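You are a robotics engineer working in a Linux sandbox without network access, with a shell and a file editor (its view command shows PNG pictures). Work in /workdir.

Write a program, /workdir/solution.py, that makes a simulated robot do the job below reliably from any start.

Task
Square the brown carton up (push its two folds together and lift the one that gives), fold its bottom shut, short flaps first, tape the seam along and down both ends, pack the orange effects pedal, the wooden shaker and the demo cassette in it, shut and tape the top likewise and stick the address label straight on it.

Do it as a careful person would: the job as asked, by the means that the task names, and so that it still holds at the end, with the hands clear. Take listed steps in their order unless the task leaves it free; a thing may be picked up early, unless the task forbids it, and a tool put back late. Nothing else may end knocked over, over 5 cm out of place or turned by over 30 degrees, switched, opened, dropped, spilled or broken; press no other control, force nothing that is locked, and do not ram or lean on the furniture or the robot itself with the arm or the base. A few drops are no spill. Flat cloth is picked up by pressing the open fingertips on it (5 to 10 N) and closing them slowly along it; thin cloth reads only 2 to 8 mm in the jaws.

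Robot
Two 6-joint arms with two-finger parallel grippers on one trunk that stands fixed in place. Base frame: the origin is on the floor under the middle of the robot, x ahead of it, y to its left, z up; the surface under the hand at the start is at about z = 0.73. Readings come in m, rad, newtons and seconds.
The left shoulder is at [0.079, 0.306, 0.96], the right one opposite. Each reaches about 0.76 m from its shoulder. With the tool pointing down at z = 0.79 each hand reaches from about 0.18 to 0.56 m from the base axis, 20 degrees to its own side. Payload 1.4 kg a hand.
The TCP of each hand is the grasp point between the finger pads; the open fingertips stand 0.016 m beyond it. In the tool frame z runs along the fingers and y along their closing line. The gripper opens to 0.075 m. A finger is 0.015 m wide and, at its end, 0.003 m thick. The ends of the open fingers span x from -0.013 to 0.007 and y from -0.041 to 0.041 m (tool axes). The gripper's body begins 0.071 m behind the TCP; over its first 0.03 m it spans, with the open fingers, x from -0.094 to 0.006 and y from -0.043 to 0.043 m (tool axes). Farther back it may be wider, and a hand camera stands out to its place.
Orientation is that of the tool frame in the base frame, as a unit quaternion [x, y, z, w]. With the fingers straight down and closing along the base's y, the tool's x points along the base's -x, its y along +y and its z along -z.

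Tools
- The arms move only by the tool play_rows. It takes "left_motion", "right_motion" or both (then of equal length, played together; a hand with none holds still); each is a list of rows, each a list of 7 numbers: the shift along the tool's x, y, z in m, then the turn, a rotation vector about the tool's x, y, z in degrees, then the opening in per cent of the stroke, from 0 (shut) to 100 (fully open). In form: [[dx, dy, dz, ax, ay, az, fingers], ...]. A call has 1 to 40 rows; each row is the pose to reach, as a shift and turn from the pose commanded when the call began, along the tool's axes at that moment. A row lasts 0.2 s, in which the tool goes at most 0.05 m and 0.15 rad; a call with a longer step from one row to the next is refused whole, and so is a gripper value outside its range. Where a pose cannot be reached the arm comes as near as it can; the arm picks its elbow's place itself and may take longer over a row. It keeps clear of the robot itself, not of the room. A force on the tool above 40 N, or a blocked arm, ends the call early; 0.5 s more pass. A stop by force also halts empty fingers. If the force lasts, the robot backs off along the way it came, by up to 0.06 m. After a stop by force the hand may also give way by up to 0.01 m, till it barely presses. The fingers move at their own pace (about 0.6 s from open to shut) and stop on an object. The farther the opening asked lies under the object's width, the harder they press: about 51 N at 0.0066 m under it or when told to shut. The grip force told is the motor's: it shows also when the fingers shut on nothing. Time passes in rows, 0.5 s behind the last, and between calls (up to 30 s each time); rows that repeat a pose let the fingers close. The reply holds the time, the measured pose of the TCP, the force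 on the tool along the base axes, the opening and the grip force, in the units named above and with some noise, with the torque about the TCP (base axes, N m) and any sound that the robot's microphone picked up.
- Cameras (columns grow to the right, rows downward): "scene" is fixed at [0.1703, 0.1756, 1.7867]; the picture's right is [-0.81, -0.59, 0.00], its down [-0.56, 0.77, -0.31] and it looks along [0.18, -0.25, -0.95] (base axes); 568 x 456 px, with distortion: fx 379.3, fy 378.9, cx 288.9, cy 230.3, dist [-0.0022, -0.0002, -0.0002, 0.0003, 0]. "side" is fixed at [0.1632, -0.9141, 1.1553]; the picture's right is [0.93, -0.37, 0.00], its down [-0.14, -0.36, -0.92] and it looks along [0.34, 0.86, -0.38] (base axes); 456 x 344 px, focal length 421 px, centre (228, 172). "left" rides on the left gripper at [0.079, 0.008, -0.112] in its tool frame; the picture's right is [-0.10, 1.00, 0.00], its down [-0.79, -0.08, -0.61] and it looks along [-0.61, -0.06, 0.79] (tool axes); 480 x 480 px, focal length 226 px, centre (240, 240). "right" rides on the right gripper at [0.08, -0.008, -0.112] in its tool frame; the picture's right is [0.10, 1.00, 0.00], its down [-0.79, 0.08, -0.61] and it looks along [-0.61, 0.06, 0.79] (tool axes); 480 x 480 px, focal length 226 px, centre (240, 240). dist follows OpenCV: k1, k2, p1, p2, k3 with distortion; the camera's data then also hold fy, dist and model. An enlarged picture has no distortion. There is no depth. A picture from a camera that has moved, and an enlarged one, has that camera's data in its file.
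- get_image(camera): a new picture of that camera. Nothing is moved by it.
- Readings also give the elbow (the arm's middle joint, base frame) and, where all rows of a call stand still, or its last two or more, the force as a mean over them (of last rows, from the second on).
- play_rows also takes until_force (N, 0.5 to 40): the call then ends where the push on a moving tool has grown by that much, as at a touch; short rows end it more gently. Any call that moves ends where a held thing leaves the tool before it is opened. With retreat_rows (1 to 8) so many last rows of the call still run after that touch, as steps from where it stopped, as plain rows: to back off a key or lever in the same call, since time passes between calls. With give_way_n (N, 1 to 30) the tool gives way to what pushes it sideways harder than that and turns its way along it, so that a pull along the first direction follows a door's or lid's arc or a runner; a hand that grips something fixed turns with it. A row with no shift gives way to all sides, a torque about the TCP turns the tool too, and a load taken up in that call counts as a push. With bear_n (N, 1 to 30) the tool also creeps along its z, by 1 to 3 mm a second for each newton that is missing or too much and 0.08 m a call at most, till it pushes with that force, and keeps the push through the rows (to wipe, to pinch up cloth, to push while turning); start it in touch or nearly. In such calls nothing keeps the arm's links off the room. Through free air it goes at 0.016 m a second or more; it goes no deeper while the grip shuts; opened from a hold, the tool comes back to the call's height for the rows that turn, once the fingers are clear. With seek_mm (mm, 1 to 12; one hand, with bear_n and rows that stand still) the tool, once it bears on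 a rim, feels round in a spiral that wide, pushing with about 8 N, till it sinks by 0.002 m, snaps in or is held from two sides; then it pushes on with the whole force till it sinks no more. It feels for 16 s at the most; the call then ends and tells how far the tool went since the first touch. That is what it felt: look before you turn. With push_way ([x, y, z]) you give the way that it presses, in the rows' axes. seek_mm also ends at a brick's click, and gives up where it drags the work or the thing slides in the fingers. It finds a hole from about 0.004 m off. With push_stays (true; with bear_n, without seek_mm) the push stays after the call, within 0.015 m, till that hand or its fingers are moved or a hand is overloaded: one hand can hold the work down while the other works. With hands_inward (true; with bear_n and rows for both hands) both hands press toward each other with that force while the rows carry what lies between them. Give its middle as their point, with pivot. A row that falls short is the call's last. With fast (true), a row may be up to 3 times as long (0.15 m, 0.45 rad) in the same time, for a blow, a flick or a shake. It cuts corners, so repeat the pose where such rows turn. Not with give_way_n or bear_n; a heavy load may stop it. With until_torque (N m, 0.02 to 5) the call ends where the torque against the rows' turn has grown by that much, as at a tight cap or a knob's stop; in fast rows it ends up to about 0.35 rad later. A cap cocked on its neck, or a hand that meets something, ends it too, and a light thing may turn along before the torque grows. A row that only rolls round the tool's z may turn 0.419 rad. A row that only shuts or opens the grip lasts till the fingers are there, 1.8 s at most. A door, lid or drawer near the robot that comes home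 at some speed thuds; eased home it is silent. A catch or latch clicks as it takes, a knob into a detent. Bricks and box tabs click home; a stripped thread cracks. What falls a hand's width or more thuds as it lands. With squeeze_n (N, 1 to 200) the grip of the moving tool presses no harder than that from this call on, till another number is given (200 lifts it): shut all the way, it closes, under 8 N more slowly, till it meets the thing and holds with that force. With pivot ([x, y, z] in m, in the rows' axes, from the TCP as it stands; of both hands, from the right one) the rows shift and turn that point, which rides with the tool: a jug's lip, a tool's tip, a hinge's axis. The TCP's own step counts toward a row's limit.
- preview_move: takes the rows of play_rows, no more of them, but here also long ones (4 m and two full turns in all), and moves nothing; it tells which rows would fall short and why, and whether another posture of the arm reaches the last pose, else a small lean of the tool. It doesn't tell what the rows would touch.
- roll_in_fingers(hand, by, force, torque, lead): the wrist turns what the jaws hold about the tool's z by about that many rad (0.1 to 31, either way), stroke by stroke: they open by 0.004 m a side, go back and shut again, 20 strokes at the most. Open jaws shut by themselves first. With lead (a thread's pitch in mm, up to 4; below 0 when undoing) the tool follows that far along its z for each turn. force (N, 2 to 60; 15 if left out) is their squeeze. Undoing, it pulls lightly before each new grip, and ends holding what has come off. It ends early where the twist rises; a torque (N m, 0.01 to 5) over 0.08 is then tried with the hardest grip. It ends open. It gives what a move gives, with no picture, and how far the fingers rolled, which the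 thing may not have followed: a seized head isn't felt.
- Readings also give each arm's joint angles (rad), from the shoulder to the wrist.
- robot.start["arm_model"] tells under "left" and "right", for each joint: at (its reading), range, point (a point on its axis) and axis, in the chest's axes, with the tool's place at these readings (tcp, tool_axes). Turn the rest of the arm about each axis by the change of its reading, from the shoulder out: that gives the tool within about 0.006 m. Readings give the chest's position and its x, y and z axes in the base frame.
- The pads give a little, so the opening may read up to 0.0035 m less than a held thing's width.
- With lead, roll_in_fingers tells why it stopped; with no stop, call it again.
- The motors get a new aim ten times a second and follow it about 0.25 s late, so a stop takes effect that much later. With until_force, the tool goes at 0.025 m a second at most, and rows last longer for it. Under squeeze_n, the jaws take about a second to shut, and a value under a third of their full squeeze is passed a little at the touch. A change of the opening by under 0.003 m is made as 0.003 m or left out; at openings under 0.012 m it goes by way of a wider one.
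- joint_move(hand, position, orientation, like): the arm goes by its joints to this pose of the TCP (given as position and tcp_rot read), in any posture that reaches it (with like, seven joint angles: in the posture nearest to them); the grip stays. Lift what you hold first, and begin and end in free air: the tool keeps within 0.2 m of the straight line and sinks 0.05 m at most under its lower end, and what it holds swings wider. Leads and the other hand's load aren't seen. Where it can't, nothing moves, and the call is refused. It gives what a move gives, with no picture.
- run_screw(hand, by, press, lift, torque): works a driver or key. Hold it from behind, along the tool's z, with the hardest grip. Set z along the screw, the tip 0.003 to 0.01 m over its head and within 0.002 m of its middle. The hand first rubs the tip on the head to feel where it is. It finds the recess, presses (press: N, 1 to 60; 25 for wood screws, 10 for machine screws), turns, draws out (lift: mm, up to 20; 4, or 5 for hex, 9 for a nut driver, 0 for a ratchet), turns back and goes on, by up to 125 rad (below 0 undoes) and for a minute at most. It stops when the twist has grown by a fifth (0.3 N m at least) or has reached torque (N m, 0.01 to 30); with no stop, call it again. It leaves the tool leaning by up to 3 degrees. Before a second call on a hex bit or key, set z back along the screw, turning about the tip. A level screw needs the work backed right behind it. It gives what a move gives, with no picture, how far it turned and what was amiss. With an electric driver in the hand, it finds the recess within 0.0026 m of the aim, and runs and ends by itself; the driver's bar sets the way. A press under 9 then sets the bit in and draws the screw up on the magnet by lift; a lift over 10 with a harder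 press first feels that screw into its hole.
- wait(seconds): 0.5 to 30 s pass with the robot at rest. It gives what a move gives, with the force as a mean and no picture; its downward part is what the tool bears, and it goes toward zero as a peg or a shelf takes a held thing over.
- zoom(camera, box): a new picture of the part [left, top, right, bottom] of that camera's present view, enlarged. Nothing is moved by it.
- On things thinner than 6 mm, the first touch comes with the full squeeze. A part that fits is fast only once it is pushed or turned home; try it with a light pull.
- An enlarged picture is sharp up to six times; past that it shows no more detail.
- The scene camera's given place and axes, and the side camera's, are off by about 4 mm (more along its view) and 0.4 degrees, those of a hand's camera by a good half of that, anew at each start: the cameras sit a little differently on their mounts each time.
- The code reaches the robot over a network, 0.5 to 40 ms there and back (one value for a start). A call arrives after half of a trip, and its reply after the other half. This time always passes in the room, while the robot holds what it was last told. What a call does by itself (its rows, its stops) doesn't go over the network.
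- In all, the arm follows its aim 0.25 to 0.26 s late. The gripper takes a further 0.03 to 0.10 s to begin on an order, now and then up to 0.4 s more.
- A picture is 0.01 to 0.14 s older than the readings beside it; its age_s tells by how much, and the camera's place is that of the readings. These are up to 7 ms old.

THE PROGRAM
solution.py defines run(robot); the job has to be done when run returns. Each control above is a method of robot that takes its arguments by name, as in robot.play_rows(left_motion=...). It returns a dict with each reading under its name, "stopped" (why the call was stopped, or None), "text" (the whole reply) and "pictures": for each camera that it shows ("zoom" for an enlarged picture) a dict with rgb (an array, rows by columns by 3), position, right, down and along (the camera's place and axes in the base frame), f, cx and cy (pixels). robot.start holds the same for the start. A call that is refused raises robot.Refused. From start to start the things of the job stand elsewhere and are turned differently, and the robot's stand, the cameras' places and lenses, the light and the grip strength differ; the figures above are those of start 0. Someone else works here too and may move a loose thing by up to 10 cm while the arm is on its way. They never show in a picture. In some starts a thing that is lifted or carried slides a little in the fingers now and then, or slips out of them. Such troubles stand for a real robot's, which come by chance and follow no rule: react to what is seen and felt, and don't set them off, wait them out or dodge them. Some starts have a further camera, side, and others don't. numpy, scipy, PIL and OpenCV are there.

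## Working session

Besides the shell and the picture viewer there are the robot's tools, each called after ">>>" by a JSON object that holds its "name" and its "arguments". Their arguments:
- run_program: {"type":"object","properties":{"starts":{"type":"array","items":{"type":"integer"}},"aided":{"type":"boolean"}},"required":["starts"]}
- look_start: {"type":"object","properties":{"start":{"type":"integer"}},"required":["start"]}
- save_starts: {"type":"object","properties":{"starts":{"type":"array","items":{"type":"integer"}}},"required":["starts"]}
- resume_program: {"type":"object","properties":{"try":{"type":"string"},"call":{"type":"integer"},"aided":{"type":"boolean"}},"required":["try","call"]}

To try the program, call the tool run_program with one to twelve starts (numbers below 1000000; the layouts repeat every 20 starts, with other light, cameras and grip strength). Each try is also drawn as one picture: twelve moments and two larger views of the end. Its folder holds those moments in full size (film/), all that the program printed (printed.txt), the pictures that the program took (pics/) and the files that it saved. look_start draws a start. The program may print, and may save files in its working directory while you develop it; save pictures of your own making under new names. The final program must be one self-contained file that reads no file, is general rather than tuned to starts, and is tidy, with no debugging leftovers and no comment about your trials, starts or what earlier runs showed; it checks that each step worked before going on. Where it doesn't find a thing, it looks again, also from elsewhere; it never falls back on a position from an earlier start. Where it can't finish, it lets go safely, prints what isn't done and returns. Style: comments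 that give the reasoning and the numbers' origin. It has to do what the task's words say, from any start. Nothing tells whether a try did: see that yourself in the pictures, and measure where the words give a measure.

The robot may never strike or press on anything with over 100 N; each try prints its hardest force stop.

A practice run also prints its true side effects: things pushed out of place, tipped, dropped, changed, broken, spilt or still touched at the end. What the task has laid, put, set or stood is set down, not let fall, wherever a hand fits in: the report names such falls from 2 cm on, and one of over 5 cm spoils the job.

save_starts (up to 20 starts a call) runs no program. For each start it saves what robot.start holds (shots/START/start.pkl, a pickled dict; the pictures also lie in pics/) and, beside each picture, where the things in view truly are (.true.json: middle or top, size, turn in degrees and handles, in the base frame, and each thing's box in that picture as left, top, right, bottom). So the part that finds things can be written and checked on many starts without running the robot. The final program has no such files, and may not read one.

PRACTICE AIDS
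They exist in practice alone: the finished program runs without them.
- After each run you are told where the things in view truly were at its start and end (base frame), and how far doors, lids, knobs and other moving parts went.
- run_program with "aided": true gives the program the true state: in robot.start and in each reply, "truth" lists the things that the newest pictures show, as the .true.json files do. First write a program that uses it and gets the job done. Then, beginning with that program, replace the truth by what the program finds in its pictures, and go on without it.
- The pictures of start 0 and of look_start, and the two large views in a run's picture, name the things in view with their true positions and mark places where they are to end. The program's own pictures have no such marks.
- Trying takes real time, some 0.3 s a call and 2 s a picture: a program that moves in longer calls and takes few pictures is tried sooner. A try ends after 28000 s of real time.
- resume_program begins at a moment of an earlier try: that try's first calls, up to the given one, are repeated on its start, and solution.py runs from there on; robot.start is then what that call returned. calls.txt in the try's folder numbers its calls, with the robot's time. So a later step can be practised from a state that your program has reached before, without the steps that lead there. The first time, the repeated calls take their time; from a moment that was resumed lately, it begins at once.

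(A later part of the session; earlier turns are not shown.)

View /workdir/runs/117_start109/film.png

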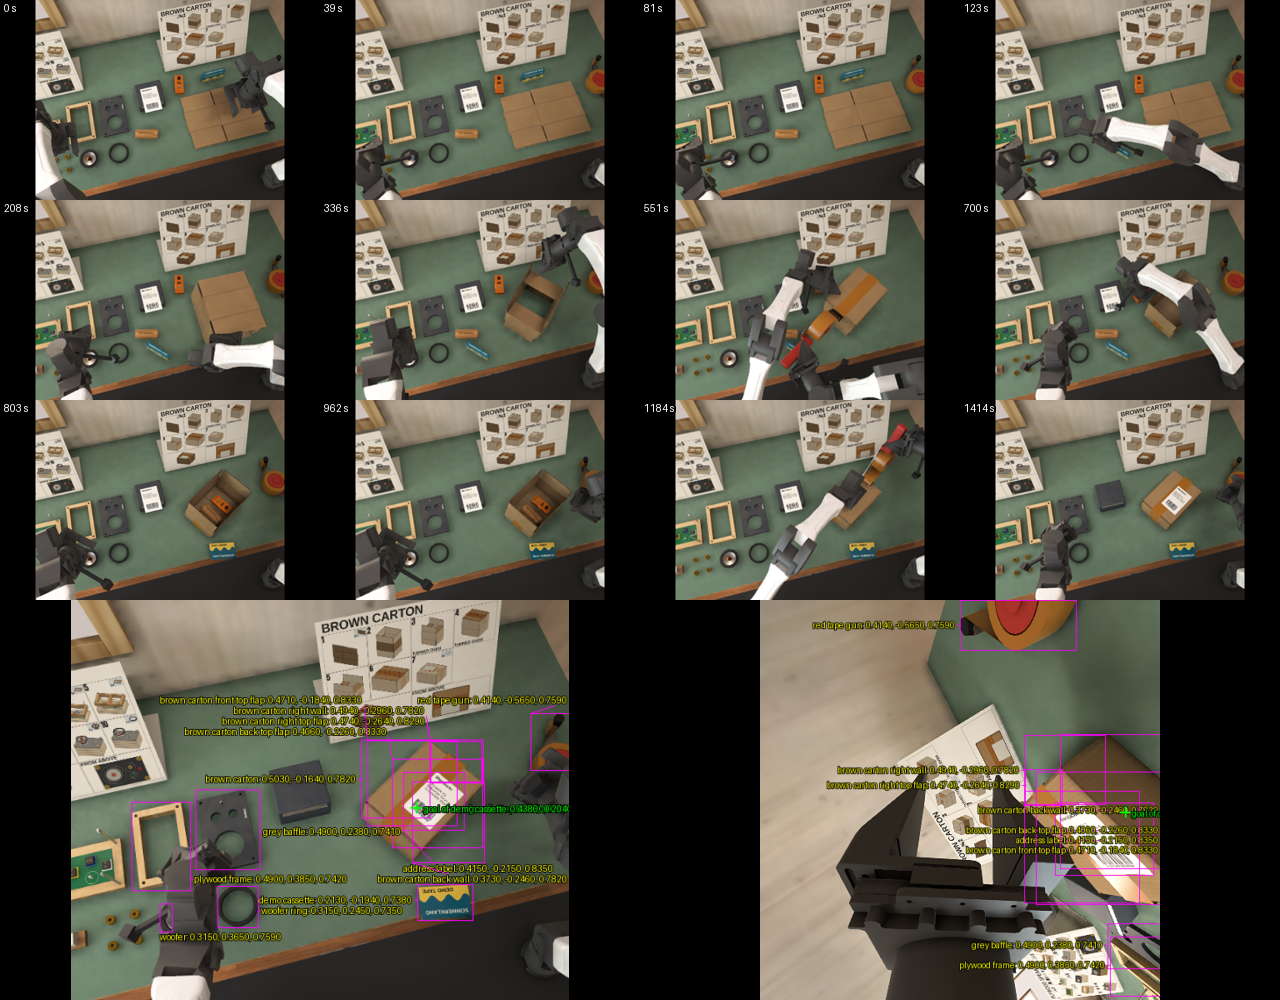

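View /workdir/runs/117_start101/film.png

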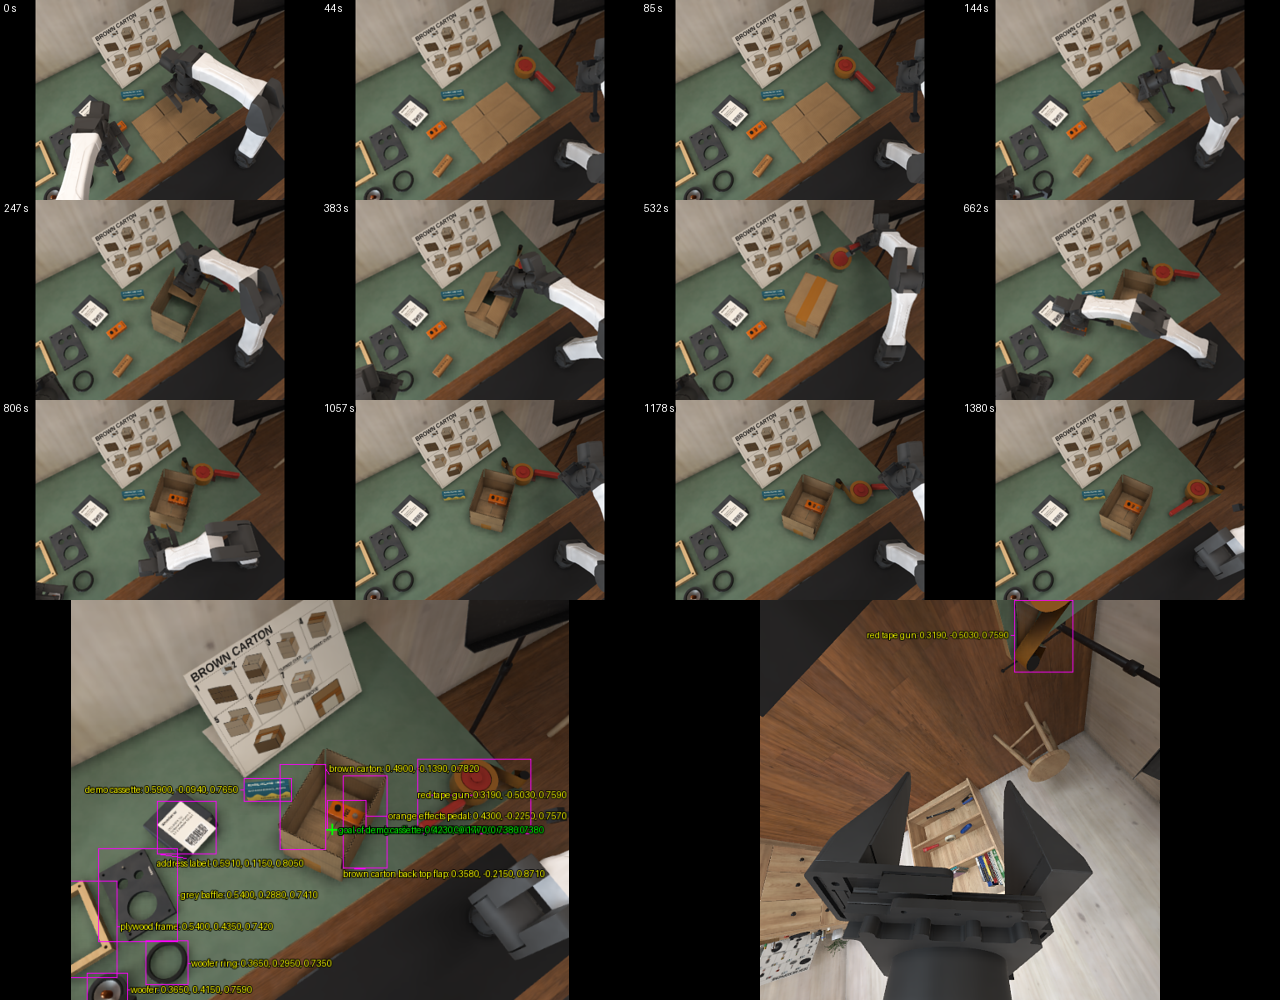

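```bash
cd /workdir && cat src/j_handle.py
```

```text
from h_survey import *

LOOSE = ("effects pedal", "shaker", "cassette", "tape gun")
GUN_WEIGHT, GUN_MIDDLE = 4.3, vec(0.025, 0, 0.029)  # N, as the arm feels it; where that acts in the gun's frame

# The things go across the carton, where the short flaps don't sweep: the low ones on the bottom flaps and the cassette
# upright between them. For each: its place along the carton, the floor's height there, the grasp's depth.
STOWAGE = {"effects pedal": (0.046, 0.0073, 0.016), "shaker": (-0.028, 0.0073, 0.019), "cassette": (0.011, 0.0033, 0.0243)}
FALLEN_STOWAGE = (0.004, 0.044, 0.013)  # a cassette that has fallen on its face is laid on the other two
# The deepest the fingertips get: the camera's bracket is then 6 mm over the near flap, the gripper 9 mm from the far one.
STOW_TIP, STOW_LEAN = vec(0, -0.04, 0.049), 5.0


def stowage(thing):
    return FALLEN_STOWAGE if thing.fallen else STOWAGE[thing.name]


def comfort(ease):
    """The worth of an ease: it falls steeply under a quarter (5 degrees to a joint's stop, or 8 mm of room)."""
    return np.minimum(4 * ease, 0.8 + 0.8 * ease)


def gun_grasp(camera=1, lean=15.0):
    """On the handle near the roll, deep enough for the pads to bear the gun's moment; camera 1 is toward the roller."""
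    along = xyz(sin(lean), 0, -cos(lean))
    return Pose(vec(-0.055, -0.017, 0.029) + 0.006 * along, aim(along, xyz(camera, 0, 0)))


def pinches(thing, along, bite, lean, side, across):
    """Grasps from above across a thing's width: the tool in its frame once held and when coming to it, and the liking.

    A lean along the thing leaves the pads flat on it. With a lean across it, which reaches farther, the one pad meets
    the upper edge and the other fingertip the face below; shutting then tips the thing.
    """
    width, height = 2 * thing.blocks[0].half[1], thing.hulls[0][:, 2].max()
    slant, way = np.abs(across), np.sign(across)
    lowest = height - 0.004 - 0.012 * sin(slant)  # under the top, for the lower fingertip when still open
    bite = np.minimum(bite, lowest * cos(slant) - width * sin(slant))
    held = tipped(xyz(along, 0, height - bite), aim(xyz(side * sin(lean), 0, -cos(lean)), xyz(side, 0, 0)))
    edge, gap = xyz(0, way * width / 2, height), (width + bite * sin(slant)) / cos(slant)
    coming = Pose(edge, turn(vec(1, 0, 0), across)) * Pose(xyz(0, -way * (gap - width) / 2, 0) - edge) * held
    keep = (bite > 0.008) & (gap < max(0.05, width + 0.001))
    return held[keep], coming[keep], -slant[keep] / 40


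def grasps(thing):
    """The ways to take a thing in order to lay it elsewhere, in the form that `pinches` gives."""
    if thing.name == "tape gun":
        camera, lean, across = grid((-1, 1), (30, 15, 0, -15, -30), (0, -15, 15))
        tools = gun_grasp(camera, lean)
        coming = Pose(tools.p + np.outer(np.abs(sin(across)), 0.015 * UP), turn(vec(1, 0, 0), across) @ tools.R)
        return tools, coming, -np.abs(lean - 15) / 100 - np.abs(across) / 15
    held, coming, liking = pinches(thing, 0.0, 0.025, *grid((0, -15, 15, -30, 30, -45, 45), (-1, 1), np.arange(-40, 41, 10)))
    # The jaws may also come askew: shutting turns a light thing into line.
    k, askew = grid(np.arange(len(liking)), [0] if thing.fallen else (0, -30, 30))
    return held[k], Pose(R=turn(UP, askew)) * coming[k], liking[k] - np.abs(askew) / 40


def uses(thing):
    """The grasps in which the right hand can work with the gun or pack a thing."""
    if thing.name == "tape gun":
        # Only with its camera toward the roller can the wrist follow the gun round the carton.
        tools = Pose.stack([gun_grasp()])
        return tools, tools, vec(0)
    _, floor, bite = stowage(thing)
    length, height = 2 * thing.blocks[0].half[0], thing.hulls[0][:, 2].max()
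    # The hand can't reach the carton's floor. So a low thing is held by one end, at a slant that lets the other touch it.
    lean = STOW_LEAN - np.arcsin(np.clip((STOW_TIP[2] + bite - height - floor) / (length - 0.019), 0, 1)) / DEG
    side, across = grid((-1, 1), np.arange(-30, 31, 10) if thing.name == "cassette" else [0])
    return pinches(thing, side * (length / 2 - 0.019), bite, lean, side, across)


class Handler(Surveyor):
    """Touching, taking and putting down."""

    def __init__(self, robot):
        super().__init__(robot)
        self.held = {}  # hand: (thing, the tool in the thing's frame)
        self.zone, self.site = [], []  # the room that the work on the carton will need, and the carton standing there
        self.checked = None  # a thing that has just been seen to lie where it did
        self.least_ease = 0.0  # that a plan must have; the models of arms and things are a few millimetres too large

    def travel(self, hand, goal, obstacles, speed=0.24):
        """Rows count from the robot's last command. Where a stop has left that unsure, the hand's place tells it."""
        command = self.bearing_load(hand, self.pose(hand)) if hand in self.held else self.pose(hand)
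        far, angle = command.gap(self.cmd[hand])
        if far > 0.012 or angle > 0.09:
            log("resync", hand, round(far, 3), round(angle, 2))  #D
            self.cmd[hand] = command
        super().travel(hand, goal, obstacles, speed)

    def reach(self, hand, goal, opening):
        """Take an empty hand to a pose. Its jaws open only there, where the room for that is known."""
        if opening < self.grip[hand]:
            self.move({hand: [opening]}, squeeze_n=200)
        self.travel(hand, goal, self.obstacles())
        if opening > self.grip[hand]:
            self.move({hand: [opening]}, squeeze_n=200)

    def arm_at(self, hand, poses, opening=None):
        """The balls that an arm fills at one or more poses."""
        return arm_balls(self.arm[hand], self.arm[hand].solve(poses)[0], self.carried(hand, opening)).reshape(-1, 4)

    def make_way(self, hand, poses):
        """Park the other hand if it is near the room that this one needs at these poses."""
        other, room = HANDS[hand == "left"], Cloud("work", self.arm_at(hand, poses, 0.075))
        if clearance(self.arm_at(other, self.pose(other)), [room]) < 0.06:
            self.park(other, self.obstacles() + [room])

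    def pressing(self, hand, pose, force, most=LAG):
        """The command for fingertips that are at `pose` and exert `force`, or as much of it as keeps the lag allowed."""
        arm, tip = self.arm[hand], pose(0, 0, TIP)
        lag = np.linalg.norm(arm.pushing(pose, (force, tip)).p - pose.p, axis=-1, keepdims=True)
        return arm.pushing(pose, (force * most / np.maximum(lag, most), tip))

    def tip(self, hand):
        return self.pose(hand)(0, 0, TIP)

    def settle(self, hand, pose, command=None):
        """Go to a pose in free air, and take out the 2 to 4 mm that the joints' friction leaves."""
        self.glide({hand: command or pose}, speed=0.08, hold=1)
        for _ in range(2):
            miss = pose.p - self.pose(hand).p
            if np.linalg.norm(miss) < 0.0015:
                break
            self.glide({hand: self.cmd[hand].moved(np.clip(miss, -0.008, 0.008))}, hold=1)

    def land(self, hand, pose):
        """Set the fingertips down on what should lie at `pose`; returns how much higher it does."""
        for depth in (0.01, 0.018, 0.028):  # the arm gives about 2 mm to a newton
            if self.move({hand: pose.moved(-depth * UP)}, speed=0.04) or self.force(hand)[2] > 3:
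                break
        return (self.tip(hand) - pose(0, 0, TIP))[2]

    def fixed(self):
        return self.obstacles(self.carton, *(self.things[name] for name in LOOSE))[1:]

    def rate(self, stations, far):
        """The ease of each of several plans; a station is (hand, its pose in each plan, opening, what it works on)."""
        return np.min([np.minimum(self.ease(hand, poses, far, [BENCH_TOP] + near, opening), 1.0)
                       for hand, poses, opening, near in stations], 0)

    def styles_for(self, stations, count, liking):
        """For each of `count` plans, the style that suits one hand best; stations(plans, styles) gives its poses."""
        plan, style = grid(np.arange(count), np.arange(len(liking)))
        own = stations(plan, style)
        ease = self.rate(own, self.fixed())
        roomy = self.rate(own, self.obstacles(self.carton)[1:]) > np.minimum(0.3, ease - 0.01)
        return (comfort(ease) + liking[style] + 0.8 * roomy).reshape(count, -1).argmax(1)

    def loose(self):
        return sorted((thing for thing in self.on_bench() if thing.name in LOOSE), key=lambda thing: -thing.bother)

    def passing(self, far, berth, stations, swept=None, which=slice(None)):
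        """The ease with which each of several plans passes these obstacles.

        `swept` holds sets of balls that the carton or the gun goes through: one for each plan, or `which` tells the plans' sets.
        """
        ease = self.rate(stations, far)
        return ease if swept is None else np.minimum(ease, (clearance(swept, far)[which] - berth) / 0.03)

    def judge(self, *plans):
        """The worth of each of several plans: its ease, less the bother of the loose things that would have to give way."""
        alone = self.passing(self.fixed() + self.trunk, 0.0, *plans)
        each = np.array([alone] + [self.passing(thing.solid(), thing.berth, *plans) for thing in self.loose()])
        blocking = each < np.minimum(0.3, alone)
        ease = np.where(blocking, 1, each).min(0)
        return comfort(ease) - np.r_[0, [thing.bother for thing in self.loose()]] @ blocking, ease

    def room_for(self, stations, k, swept=None, which=slice(None)):
        """All that plan k goes through, as obstacles."""
        room = [Cloud("arms", np.vstack([self.arm_at(hand, poses[k], opening) for hand, poses, opening, _ in stations]))]
        return room if swept is None else room + [Cloud("swept", swept[np.arange(len(swept))[which][k]])]

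    @staticmethod
    def gap_to(keep_off, thing, balls):
        """The gap between a thing, given as balls, and the room that some work needs."""
        return np.min([clearance(balls, [room]) - thing.berth * (room.name == "swept") for room in keep_off], 0)

    def arrange(self, stations, liking, *swept, tool=None):
        """Choose one of the plans for some work, and put aside the loose things that are in its way, but for its tool."""
        worth, ease = self.judge(stations, *swept)
        for _ in range(4):
            k = int((worth + liking).argmax())
            log("arrange", k, round(ease[k], 2), round(worth[k], 2), [round(float(self.rate([(h, p[k], w, n)], self.fixed())), 2) for h, p, w, n in stations])  #D
            if ease[k] < self.least_ease:
                break
            # Out of the way of the work to come, or at least of that at hand; else a plan that needs less of its place.
            room = self.room_for(stations, k, *swept)
            for thing in self.loose():
                if not (thing is tool or self.put_aside(thing, room + self.zone) or self.put_aside(thing, room)):
                    passing = self.passing(thing.solid(), thing.berth / 2, stations, *swept)
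                    if passing[k] < self.least_ease:
                        worth[passing < passing[k] + 0.25] -= 9
                        break
            else:
                return k
        raise Cramped("there is no room for the hands")

    def can_take(self, hand, thing, poses, obstacles=None):
        """The ease of coming to a thing at these poses, or of leaving it."""
        stations = [(hand, pose, self.opening_for(thing), []) for pose in (poses, poses * Pose(-0.06 * UP))]
        return self.rate(stations, (obstacles or self.obstacles(thing))[1:])

    def ways_to_take(self, hand, thing, choices=None, *but):
        """(score, tool in the thing's frame, tool in the base frame) of the grasps that this hand has room for."""
        tools, coming, liking = choices or grasps(thing)
        poses = thing.frame * coming
        ease = self.can_take(hand, thing, poses, self.obstacles(thing, *but))
        scores = np.minimum(3 * ease, 0.8 + ease) + liking
        return [(scores[k], tools[k], poses[k]) for k in np.argsort(-scores) if ease[k] > 0.08 + self.least_ease]

    @staticmethod
    def opening_for(thing):
        return 0.054 if thing.name == "tape gun" else 0.075 if thing.fallen else 0.068

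    def confirm(self, hand, thing):
        """See with a hand's camera whether a thing still lies where it did; if not, it is looked for anew.

        That camera may be off by a centimetre, or see too little: once the scene camera has overruled it, it isn't asked.
        """
        if self.checked is thing:
            self.checked = None
            return True
        before, others = thing.frame, [hull for other in self.on_bench(thing) for hull in other.shape()]
        place, match = thing.fit([self.look(hand)], place_of(before), others, (0.008, 0.008, 5))
        far, angle = before.gap(flat_pose(*place))
        log("confirm", thing.name, round(match, 2), np.round((place - place_of(before)) * (1000, 1000, 1), 1))  #D
        if match > 0.5 and far < 0.012 and angle < 6 * DEG:
            return True
        if thing is self.carton:
            self.track()
        elif match < 0.6:
            self.find_again(thing)
        else:
            self.find(thing)
        self.checked = thing if before.gap(thing.frame)[0] < 0.004 else None
        return False

    def take(self, hand, thing, tool, pose):
        """Grasp a thing at `pose` and lift it a little. False if it has been moved or wasn't caught."""
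        above = pose * Pose(-0.06 * UP)
        self.make_way(hand, Pose.stack([pose, above]))
        self.reach(hand, above, self.opening_for(thing))
        self.settle(hand, above)
        if not self.confirm(hand, thing):
            return False
        if thing.fallen:
            self.straddle(hand, pose)
        else:
            self.move({hand: self.cmd[hand] * Pose(0.06 * UP)}, speed=0.08, hold=1)
        self.move({hand: [0.0]}, hold=4, squeeze_n=200)
        self.held[hand] = (thing, tool)
        self.load[hand] = placed(np.vstack([block.balls(min(block.half.min(), 0.016)) for block in thing.blocks]), tool.inv())
        self.last_seen, thing.frame = thing.frame, None
        self.move({hand: self.bearing_load(hand, pose.moved(0.03 * UP))}, speed=0.06, hold=1)
        self.check_hold(hand)
        log(now(self), "taken", thing.name, hand, self.width(hand), np.round(thing.blocks and self.last_seen.inv().R @ pose.R[:, 2], 2))  #D
        return True

    def straddle(self, hand, pose):
        """Come down over the fallen cassette. That leaves each finger only 2.5 mm, so one may well land on it."""
        above = self.cmd[hand]
        for aside in (0, 0.004, -0.004, 0.008, -0.008):
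            self.move({hand: [above * Pose((0, aside, depth)) for depth in (0.035, 0.066)]}, speed=0.05, hold=2)
            log("straddle", aside, np.round(1000 * (self.pose(hand).p - pose.p)), self.force(hand))  #D
            if self.pose(hand).p[2] - pose.p[2] < 0.006:
                return
            self.move({hand: above * Pose((0, aside, 0.035))}, speed=0.08)
        raise Failed("the fingers do not get round the cassette")

    def bearing_load(self, hand, pose, *loads):
        """The command for a hand that holds something; only the gun is heavy enough to bend the arm."""
        thing, tool = self.held[hand]
        weight = GUN_WEIGHT if thing.name == "tape gun" else 0.5
        return self.arm[hand].pushing(pose, (weight * UP, (pose * tool.inv())(GUN_MIDDLE)), *loads)

    def check_hold(self, hand):
        if self.width(hand) < 0.01:
            raise Slipped(f"the {self.held[hand][0].name} is not in the hand")

    def let_go(self, hand, frame):
        thing, _ = self.held.pop(hand)
        thing.frame, self.load[hand] = frame, np.zeros((0, 4))

    def put(self, hand, frame):
        """Set what a hand holds down on the bench."""
        thing, tool = self.held[hand]
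        pose = frame * tool
        self.make_way(hand, pose)
        self.travel(hand, self.bearing_load(hand, pose.moved(0.035 * UP)), self.obstacles(), speed=0.15)
        self.check_hold(hand)
        self.settle(hand, pose.moved(0.012 * UP), self.bearing_load(hand, pose.moved(0.012 * UP)))
        self.move({hand: pose.moved(-0.004 * UP)}, speed=0.04, hold=1)
        self.move({hand: [self.opening_for(thing)]}, hold=3)
        self.let_go(hand, frame)
        self.glide({hand: pose * Pose(-0.06 * UP)}, speed=0.1)

    def put_back(self, hand):
        """Set what a hand holds down where it was taken, or else at the nearest place that the hand has room at."""
        (thing, tool), frame = self.held[hand], self.last_seen
        if self.ease(hand, frame * tool, self.obstacles()[1:]) < 0:
            frames = self.free_places(thing, [])
            ease = self.ease(hand, frames * tool, self.obstacles()[1:])
            frame = frames[int((np.minimum(ease, 0.5) - np.linalg.norm(frames.p - frame.p, axis=1)).argmax())]
        self.put(hand, frame)

    def free_places(self, thing, keep_off):
        """Frames, on a 2 cm grid, where a thing lies well on the bench and has room around it."""
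        frames = flat_pose(*grid(np.arange(0.2, 0.7, 0.02), np.arange(-0.72, 0.32, 0.02), np.arange(-90, 91, 15)))
        middle = frames(thing.blocks[-1 if len(thing.blocks) == 1 else 1].frame.p)
        frames = frames[(self.ground.depth(middle) > 0.06) & (self.ground.depth(frames(np.vstack(thing.hulls))).min(-1) > 0)
                        & (self.trunk[0].distance(middle + 0.06 * UP) > 0.05)]
        return frames[self.has_room(thing, frames, keep_off)]

    def has_room(self, thing, frames, keep_off=()):
        shell = np.vstack([balls for block in thing.blocks for balls in (block.balls(0.025), sized(block.corners(), 0.0))])
        balls = placed(shell, frames)
        free = clearance(balls, self.obstacles(thing)[1:] + self.trunk) > 0.008
        if keep_off:
            free[free] = self.gap_to(keep_off, thing, balls[free]) > 0.014
        return free

    def shift(self, thing, frames, liking):
        """Move a thing to one of these frames, as one hand can do best; again if it slips or is moved."""
        liking = liking + 0.6 * self.in_sight(frames(np.vstack(thing.hulls))).all(-1)
        for _ in range(4):
            if thing.fallen and len(liking):
                free = self.has_room(thing, frames)  # it may have fallen only now, and then needs more
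                frames, liking = frames[free], liking[free]
            plans = []
            for hand in HANDS:
                for score, tool, pose in self.ways_to_take(hand, thing)[:8]:
                    reach = np.flatnonzero(self.arm[hand].solve(frames * tool)[1] > 0.1)
                    reach = reach[np.argsort(-liking[reach])[:150]]
                    if len(reach):
                        ease = self.can_take(hand, thing, frames[reach] * tool)
                        total = np.where(ease > 0.03 + self.least_ease, np.minimum(3 * ease, 1.2) + liking[reach], -np.inf)
                        plans.append((score + total.max(), hand, tool, pose, frames[reach[total.argmax()]]))
            if max([plan[0] for plan in plans], default=-np.inf) == -np.inf:
                raise Cramped(f"the {thing.name} can't be moved")
            score, hand, tool, pose, frame = max(plans, key=lambda plan: plan[0])
            log("shift", thing.name, hand, round(score, 2), place_of(thing.frame), place_of(frame))  #D
            try:
                if not self.take(hand, thing, tool, pose):
                    continue
                self.put(hand, frame)
            except Slipped:
                self.lost(hand)
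                continue
            self.park(hand, self.obstacles(), np.vstack(thing.shape()))
            return self.find(thing)
        raise Failed(f"the {thing.name} could not be moved")

    def fetch(self, thing):
        """Take a thing in the right hand, as its use asks; where it lies ill for that, it is first laid elsewhere."""
        for _ in range(5):
            ways = self.ways_to_take("right", thing, uses(thing))
            if not ways:
                try:
                    self.lay_ready(thing, uses(thing))
                except Cramped:
                    if self.ways_to_take("right", thing):
                        raise
                    self.lay_ready(thing, grasps(thing))  # first to where the right hand gets at it at all
                continue
            try:
                if self.take("right", thing, *ways[0][1:]):
                    return
            except Slipped:
                self.lost("right")
        raise Failed(f"the {thing.name} could not be taken")

    def lay_ready(self, thing, choices):
        """Lay a thing where the right hand can take it by one of these grasps. The gun will go back there after its use."""
        frames = self.free_places(thing, [])
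        ease = self.handiness(thing, frames, choices)
        frames, ease = frames[ease > 0.15], ease[ease > 0.15]
        if not len(ease):
            raise Cramped(f"there is no place for the {thing.name}")
        clear = (thing.name == "tape gun") & (ease > 0.3) & self.has_room(thing, frames, self.zone)
        self.shift(thing, frames, comfort(ease) + self.nearness(thing, frames) + 2 * clear)

    def handiness(self, thing, frames, choices, more=()):
        """For each frame: the ease with which the right hand could take a thing there by an upright one of these grasps."""
        tools, _, liking = choices
        best = np.full(len(frames.p), -1.0)
        for k in np.flatnonzero(liking == 0):
            reach = np.flatnonzero(self.arm["right"].solve(frames * tools[k])[1] > 0.1)
            if len(reach):
                best[reach] = np.maximum(best[reach], self.can_take("right", thing, frames[reach] * tools[k], self.obstacles(thing) + list(more)))
        return best

    def lost(self, hand):
        """After a slip: free the hand and find the thing again."""
        thing, tool = self.held[hand]
        below = place_of(self.pose(hand) * tool.inv())
        self.let_go(hand, flat_pose(*below))
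        self.glide({hand: [0.075, self.pose(hand).moved(0.04 * UP)]}, speed=0.1)
        self.find_again(thing)

    def put_aside(self, thing, keep_off):
        """If a thing is in the way, lay it elsewhere: nearby, and best where it is handy. False if there is no such place."""
        if self.gap_to(keep_off, thing, np.vstack([block.balls(0.004) for block in thing.solid()])) < 0.005:
            frames = self.free_places(thing, keep_off)
            neighbours = [block for other in self.loose() if other is not thing for block in other.solid()]
            apart = np.minimum(clearance(placed(thing.blocks[0].balls(0.015), frames), neighbours), 0.05)  # room for the jaws
            handy = np.interp(self.handiness(thing, frames, uses(thing), self.site), (0, 0.4, 0.9), (0, 1.2, 1.7))
            try:
                self.shift(thing, frames, self.nearness(thing, frames) + handy + 10 * apart)
            except Cramped:
                return False
        return True

    @staticmethod
    def nearness(thing, frames):
        return -3 * np.linalg.norm(frames.p - thing.frame.p, axis=1)
```

```bash
cd /workdir && head -c 900 runs/117_start101/calls.txt; echo; awk '{print substr($0,1,170)}' runs/117_start101/calls.txt | awk '{for(i=1;i<=NF;i++) if ($i ~ /^[0-9.]+$/ && i<5) t=$i; print}' | sed -n 395,470p; ls runs/117_start101/pics | wc -l; ls runs/117_start101/pics | sed -n 1,5p
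```

```text
1 2.5 s play_rows
2 5.4 s play_rows
3 6.7 s play_rows
4 6.7 s get_image
5 6.8 s get_image
6 6.8 s zoom
7 7.0 s zoom
8 14.3 s play_rows
9 15.3 s wait
10 15.3 s get_image
11 18.7 s play_rows
12 19.8 s wait
13 19.8 s get_image
14 26.5 s play_rows
15 27.5 s wait
16 27.5 s get_image
17 29.8 s play_rows
18 30.9 s wait
19 30.9 s get_image
20 33.8 s play_rows
21 34.9 s wait
22 34.9 s get_image
23 37.2 s play_rows
24 38.3 s wait
25 38.3 s get_image
26 44.1 s play_rows
27 52.6 s play_rows
28 53.6 s wait
29 53.7 s get_image
30 57.9 s play_rows
31 58.9 s wait
32 58.9 s get_image
33 61.0 s play_rows
34 62.0 s wait
35 62.0 s get_image
36 65.4 s play_rows
37 66.4 s wait
38 66.4 s get_image
39 72.0 s play_rows
40 73.0 s wait
41 73.0 s get_image
42 78.7 s play_rows
43 79.7 s wait
44 79.7 s get_image
45 83.5 s play_rows
46 83.5 s zoom
47 83.7 s zoom
48 83.7 s zoom
49 85.0 s get_image
50 85.0 s zoom
51 85.
395 727.5 s play_rows
396 729.3 s play_rows
397 730.9 s play_rows
398 734.2 s play_rows
399 734.2 s zoom
400 734.3 s zoom
401 735.4 s play_rows
402 740.3 s play_rows
403 741.2 s play_rows
404 742.1 s play_rows
405 742.1 s get_image
406 743.7 s play_rows
407 745.4 s play_rows
408 746.7 s play_rows
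409 749.6 s play_rows
410 751.1 s play_rows
411 754.5 s play_rows
412 754.5 s zoom
413 755.7 s play_rows
414 757.9 s play_rows
415 757.9 s get_image
416 757.9 s zoom
417 758.0 s zoom
418 758.0 s zoom
419 758.1 s zoom
420 758.2 s zoom
421 758.3 s zoom
422 758.3 s zoom
423 758.4 s zoom
424 758.4 s zoom
425 758.5 s zoom
426 758.5 s zoom
427 758.5 s zoom
428 758.6 s zoom
429 758.6 s zoom
430 758.7 s zoom
431 758.7 s zoom
432 758.8 s zoom
433 758.8 s zoom
434 758.8 s zoom
435 758.9 s zoom
436 758.9 s zoom
437 759.0 s zoom
438 759.0 s zoom
439 759.1 s zoom
440 759.2 s zoom
441 759.3 s zoom
442 759.3 s zoom
443 759.3 s zoom
444 759.4 s zoom
445 759.5 s zoom
446 759.5 s zoom
447 759.6 s zoom
448 759.6 s zoom
449 759.7 s zoom
450 759.7 s zoom
451 763.9 s play_rows
452 764.9 s wait
453 764.9 s get_image
454 769.1 s play_rows
455 770.1 s wait
456 770.1 s get_image
457 773.7 s play_rows
458 774.7 s wait
459 774.7 s get_image
460 778.1 s play_rows
461 783.1 s play_rows
462 784.2 s wait
463 784.2 s get_image
464 787.1 s play_rows
465 788.1 s wait
466 788.1 s get_image
467 791.3 s play_rows
468 792.3 s wait
469 792.3 s get_image
470 796.3 s play_rows
824
000_left.json
000_left.png
000_right.json
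000_right.png
000_scene.json
```

```bash
cd /workdir && cat src/h_survey.py; ls runs/117_start101/pics | grep png | awk -F_ '$1>=385 && $1<=460' | tr '\n' ' '
```

```text
from g_things import *

BENCH_TOP = span((0.0, 1.2), (-1.0, 1.0), (BENCH - 0.3, BENCH), "bench")
# Before the things are known, the arms keep above all that may lie on the bench.
UNKNOWN = span((0.0, 1.2), (-1.0, 1.0), (BENCH - 0.3, BENCH + 0.09), "low things")
# The part of the bench on which the job's things may lie.
WORK_AREA = np.array([(x, y, BENCH) for x in np.linspace(0.25, 0.65, 6) for y in np.linspace(-0.55, 0.25, 11)])


def around(point, radius):
    return point + radius * heading(np.arange(0, 360, 45))


class Surveyor(Looker):
    """A robot that finds the job's things and keeps track of them."""

    def __init__(self, robot):
        super().__init__(robot)
        self.things = the_things()
        self.carton = self.things["carton"]
        self.ground = Ground(super().develop("scene", self.lens["scene"]), [])

    def develop(self, camera, data):
        """The floor may have the colour of card; it is darker than a carton that stands out over the bench's edge."""
        picture = super().develop(camera, data)
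        if camera == "scene":
            beyond = silhouette(picture.view, [np.c_[self.ground.rim, [BENCH] * 4]]) == 0
            picture.trust[beyond & (picture.light < -0.15) & (picture.evidence("card", "wood") > 0)] = 0
        return picture

    def on_bench(self, *but):
        return [thing for thing in self.things.values() if thing.frame is not None and thing not in but]

    def obstacles(self, *but):
        """All that the arms must keep off, but for the things named."""
        return [BENCH_TOP] + self.ground.blocks + [block for thing in self.on_bench(*but) for block in thing.solid()]

    def face(self, hand, point, normal):
        """Show a point to the hand's camera, as nearly from along `normal` as there is room for."""
        poses, ease = self.showing(hand, point, self.obstacles())
        way = np.linalg.norm(self.arm[hand].solve(poses)[0] - self.joints(hand), axis=1)
        score = np.minimum(4 * ease, 2) + 2 * unit((poses * CAMERA[hand]).p - point) @ normal - 0.1 * way
        self.move({hand: [0.0]})
        self.travel(hand, poses[int(score.argmax())], self.obstacles())
        self.wait()

    def possible(self, point):
        """Whether one of the job's things can be at this point: on the bench, within reach, not in a sign."""
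        signs = [block for block in self.ground.blocks if block.name == "sign"]
        reach = min(np.linalg.norm(point - arm.base) for arm in self.arm.values())
        return self.ground.depth(point) > 0.005 and reach < 0.78 and point[1] < 0.35 and clearance(sized(point, 0)[None], signs) > 0

    def in_sight(self, points):
        """Whether points are inside the scene camera's picture."""
        view = self.expected("scene")
        pixels = view.pixel(points)
        return ((pixels > 0) & (pixels < view.size)).all(-1)

    def search(self, thing, obstacles):
        """Find a thing with the scene camera: where it was, where its colour shows, and then all over the bench."""
        others = [hull for other in self.on_bench(thing) for hull in other.shape()]
        radius = 0.07 + np.ptp(np.vstack(thing.hulls), axis=0).max() / 2

        def spots():
            if thing.frame is not None:
                self.clear_view(np.vstack(thing.shape()), obstacles)
                yield thing.middle()
            self.clear_view(WORK_AREA, obstacles)
            yield from thing.hints(self.look(), self.possible, others)[:10]
            yield from (vec(x, y, BENCH) for x in (0.22, 0.37, 0.52, 0.67) for y in np.arange(-0.55, 0.3, 0.16))

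        for spot in spots():
            found = thing.candidates(self.look("scene", around(spot, radius)), self.possible, others)
            if found:
                close = self.look("scene", np.vstack(thing.shape(flat_pose(*found[0][0]))))
                place, match = thing.fit([close], found[0][0], others, (0.005, 0.005, 4))
                shown = thing.shown(close, flat_pose(*place), others)
                if match > thing.least_match and max(shown) > 0.2 and self.possible(thing.middle(flat_pose(*place))):
                    thing.frame = flat_pose(*place)
                    # With much of a part hidden or outside the picture, a thing might be turned any way.
                    return thing is self.carton or min(shown) > 0.4
        return False

    def search_by_hand(self, thing, obstacles):
        """Look for a thing with the hands' cameras, which see behind what hides it from the scene camera."""
        others = [hull for other in self.on_bench(thing) for hull in other.shape()]
        spots = [] if thing.frame is None else [thing.middle()]
        for spot in spots + [vec(x, y, BENCH) for x, y in ((0.3, 0), (0.45, -0.15), (0.45, 0.15), (0.4, -0.45))]:
            hand = HANDS[int(spot[1] < -0.05)]
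            for pose in self.viewpoints(hand, spot, obstacles + [UNKNOWN], 3):
                self.travel(hand, pose, obstacles + [UNKNOWN])
                self.wait()
                picture = self.look(hand)
                found = thing.candidates(picture, self.possible, others)
                if found and found[0][1] > 0.6:
                    thing.frame = flat_pose(*thing.fit([picture], found[0][0], others, (0.005, 0.005, 4))[0])
                    return True
            self.park(hand, obstacles + [UNKNOWN])
        return False

    def find(self, thing, obstacles=None):
        obstacles = self.obstacles() if obstacles is None else obstacles
        if not (self.search(thing, obstacles) or self.search_by_hand(thing, obstacles)):
            raise Failed(f"the {thing.name} is not to be seen")
        # Carton and label look the same when turned half round; the one lies with x to the right, the other with x ahead.
        if thing is self.carton and thing.frame.R[1, 0] > 0 or thing.name == "label" and thing.frame.R[0, 0] < 0:
            thing.frame = thing.frame.turned(UP, 180, thing.middle())

    def find_again(self, thing):
        """Find a thing that may have fallen over. From one side the cassette's stances can look alike; from above they don't."""
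        if thing.name == "cassette":
            if not self.search(thing, self.obstacles()):
                thing.reshape(not thing.fallen)
                self.find(thing)
            hand = HANDS[int(thing.frame.p[1] < -0.05)]
            self.face(hand, thing.middle(), UP)
            picture, others = self.look(hand), [hull for other in self.on_bench(thing) for hull in other.shape()]
            matches = []
            for fallen in (False, True):
                thing.reshape(fallen)
                matches.append(max([match for _, match in thing.candidates(picture, self.possible, others)], default=0))
            log("stances", np.round(matches, 2))  #D
            thing.reshape(matches[1] > matches[0] + 0.05)
        self.find(thing)

    def track(self, *stances):
        """Look where the carton has got to. If it isn't as expected, it may also be in one of these other stances."""
        carton = self.carton
        others = [hull for other in self.on_bench(carton) for hull in other.shape()]

        def close_look():
            self.clear_view(np.vstack([np.vstack(carton.shape())[::3], carton.middle()]), self.obstacles())
            return self.look("scene", np.vstack([around(corner, 0.04) for corner in carton.solid()[0].corners()]))

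        if carton.track(close_look(), others) > 0.93:
            return
        self.clear_view(WORK_AREA, self.obstacles())
        wide = self.look("scene", around(carton.middle(), 0.38))
        guesses = [(carton.track(wide, others), copy.copy(carton)), *carton.guesses(wide, (carton.stance,) + stances, self.possible, others)]
        rough, likeliest = max(guesses, key=lambda guess: guess[0])
        carton.__dict__.update(likeliest.__dict__)
        close = close_look()
        fits = [(guess.track(close, others), guess) for match, guess in guesses if match > rough - 0.12]
        match, best = max(fits, key=lambda fit: fit[0])
        carton.__dict__.update(best.__dict__)
        if match < 0.82:
            raise Failed("the carton does not lie or stand as it should")

    def survey(self):
        """Calibrate arms and cameras on the flat carton, then find everything."""
        flat = self.carton
        for h in HANDS:
            self.park(h, [UNKNOWN] + self.ground.blocks, WORK_AREA)
        self.move({h: [0.0] for h in HANDS})
        self.ground = Ground(self.look(), [])
        rough = [UNKNOWN] + self.ground.blocks
        for _ in range(3):
            self.find(flat, rough)
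            before, shots = flat.frame, []
            for h in HANDS:
                for pose in self.viewpoints(h, flat.middle(), rough, 6):
                    self.travel(h, pose, rough)
                    self.wait()
                    shots.append((h, self.joints(h), *border_map(self.look(h))))
                self.park(h, rough, WORK_AREA)
            self.find(flat, rough)
            if before.gap(flat.frame)[0] > 0.004:
                continue  # someone has moved it in between
            shots.append(("scene", None, *border_map(self.look("scene", np.vstack(flat.shape())))))
            told = {h: self.read[h].chain(self.arm[h].solve(self.cmd[h])[0])[0] for h in HANDS}
            place, share = self.calibrate(place_of(flat.frame), shots)
            self.cmd = {h: self.correction(h, self.read[h].solve(told[h])[0]) * told[h] for h in HANDS}
            if share > 0.5:
                break
        else:
            raise Failed("the cameras could not be calibrated")
        flat.frame = flat_pose(*place)
        for thing in list(self.things.values())[1:]:
            self.find(thing, rough)
            thing.home = thing.frame
        self.clear_view(WORK_AREA, rough)
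        self.ground = Ground(self.look(), [np.vstack([block.corners() for block in thing.solid()]) for thing in self.on_bench()])
392_zoom.png 393_zoom.png 399_right.png 401_zoom.png 402_zoom.png 411_right.png 427_right.png 433_zoom.png 434_zoom.png 439_right.png 446_zoom.png 447_zoom.png 453_right.png 460_zoom.png 
```

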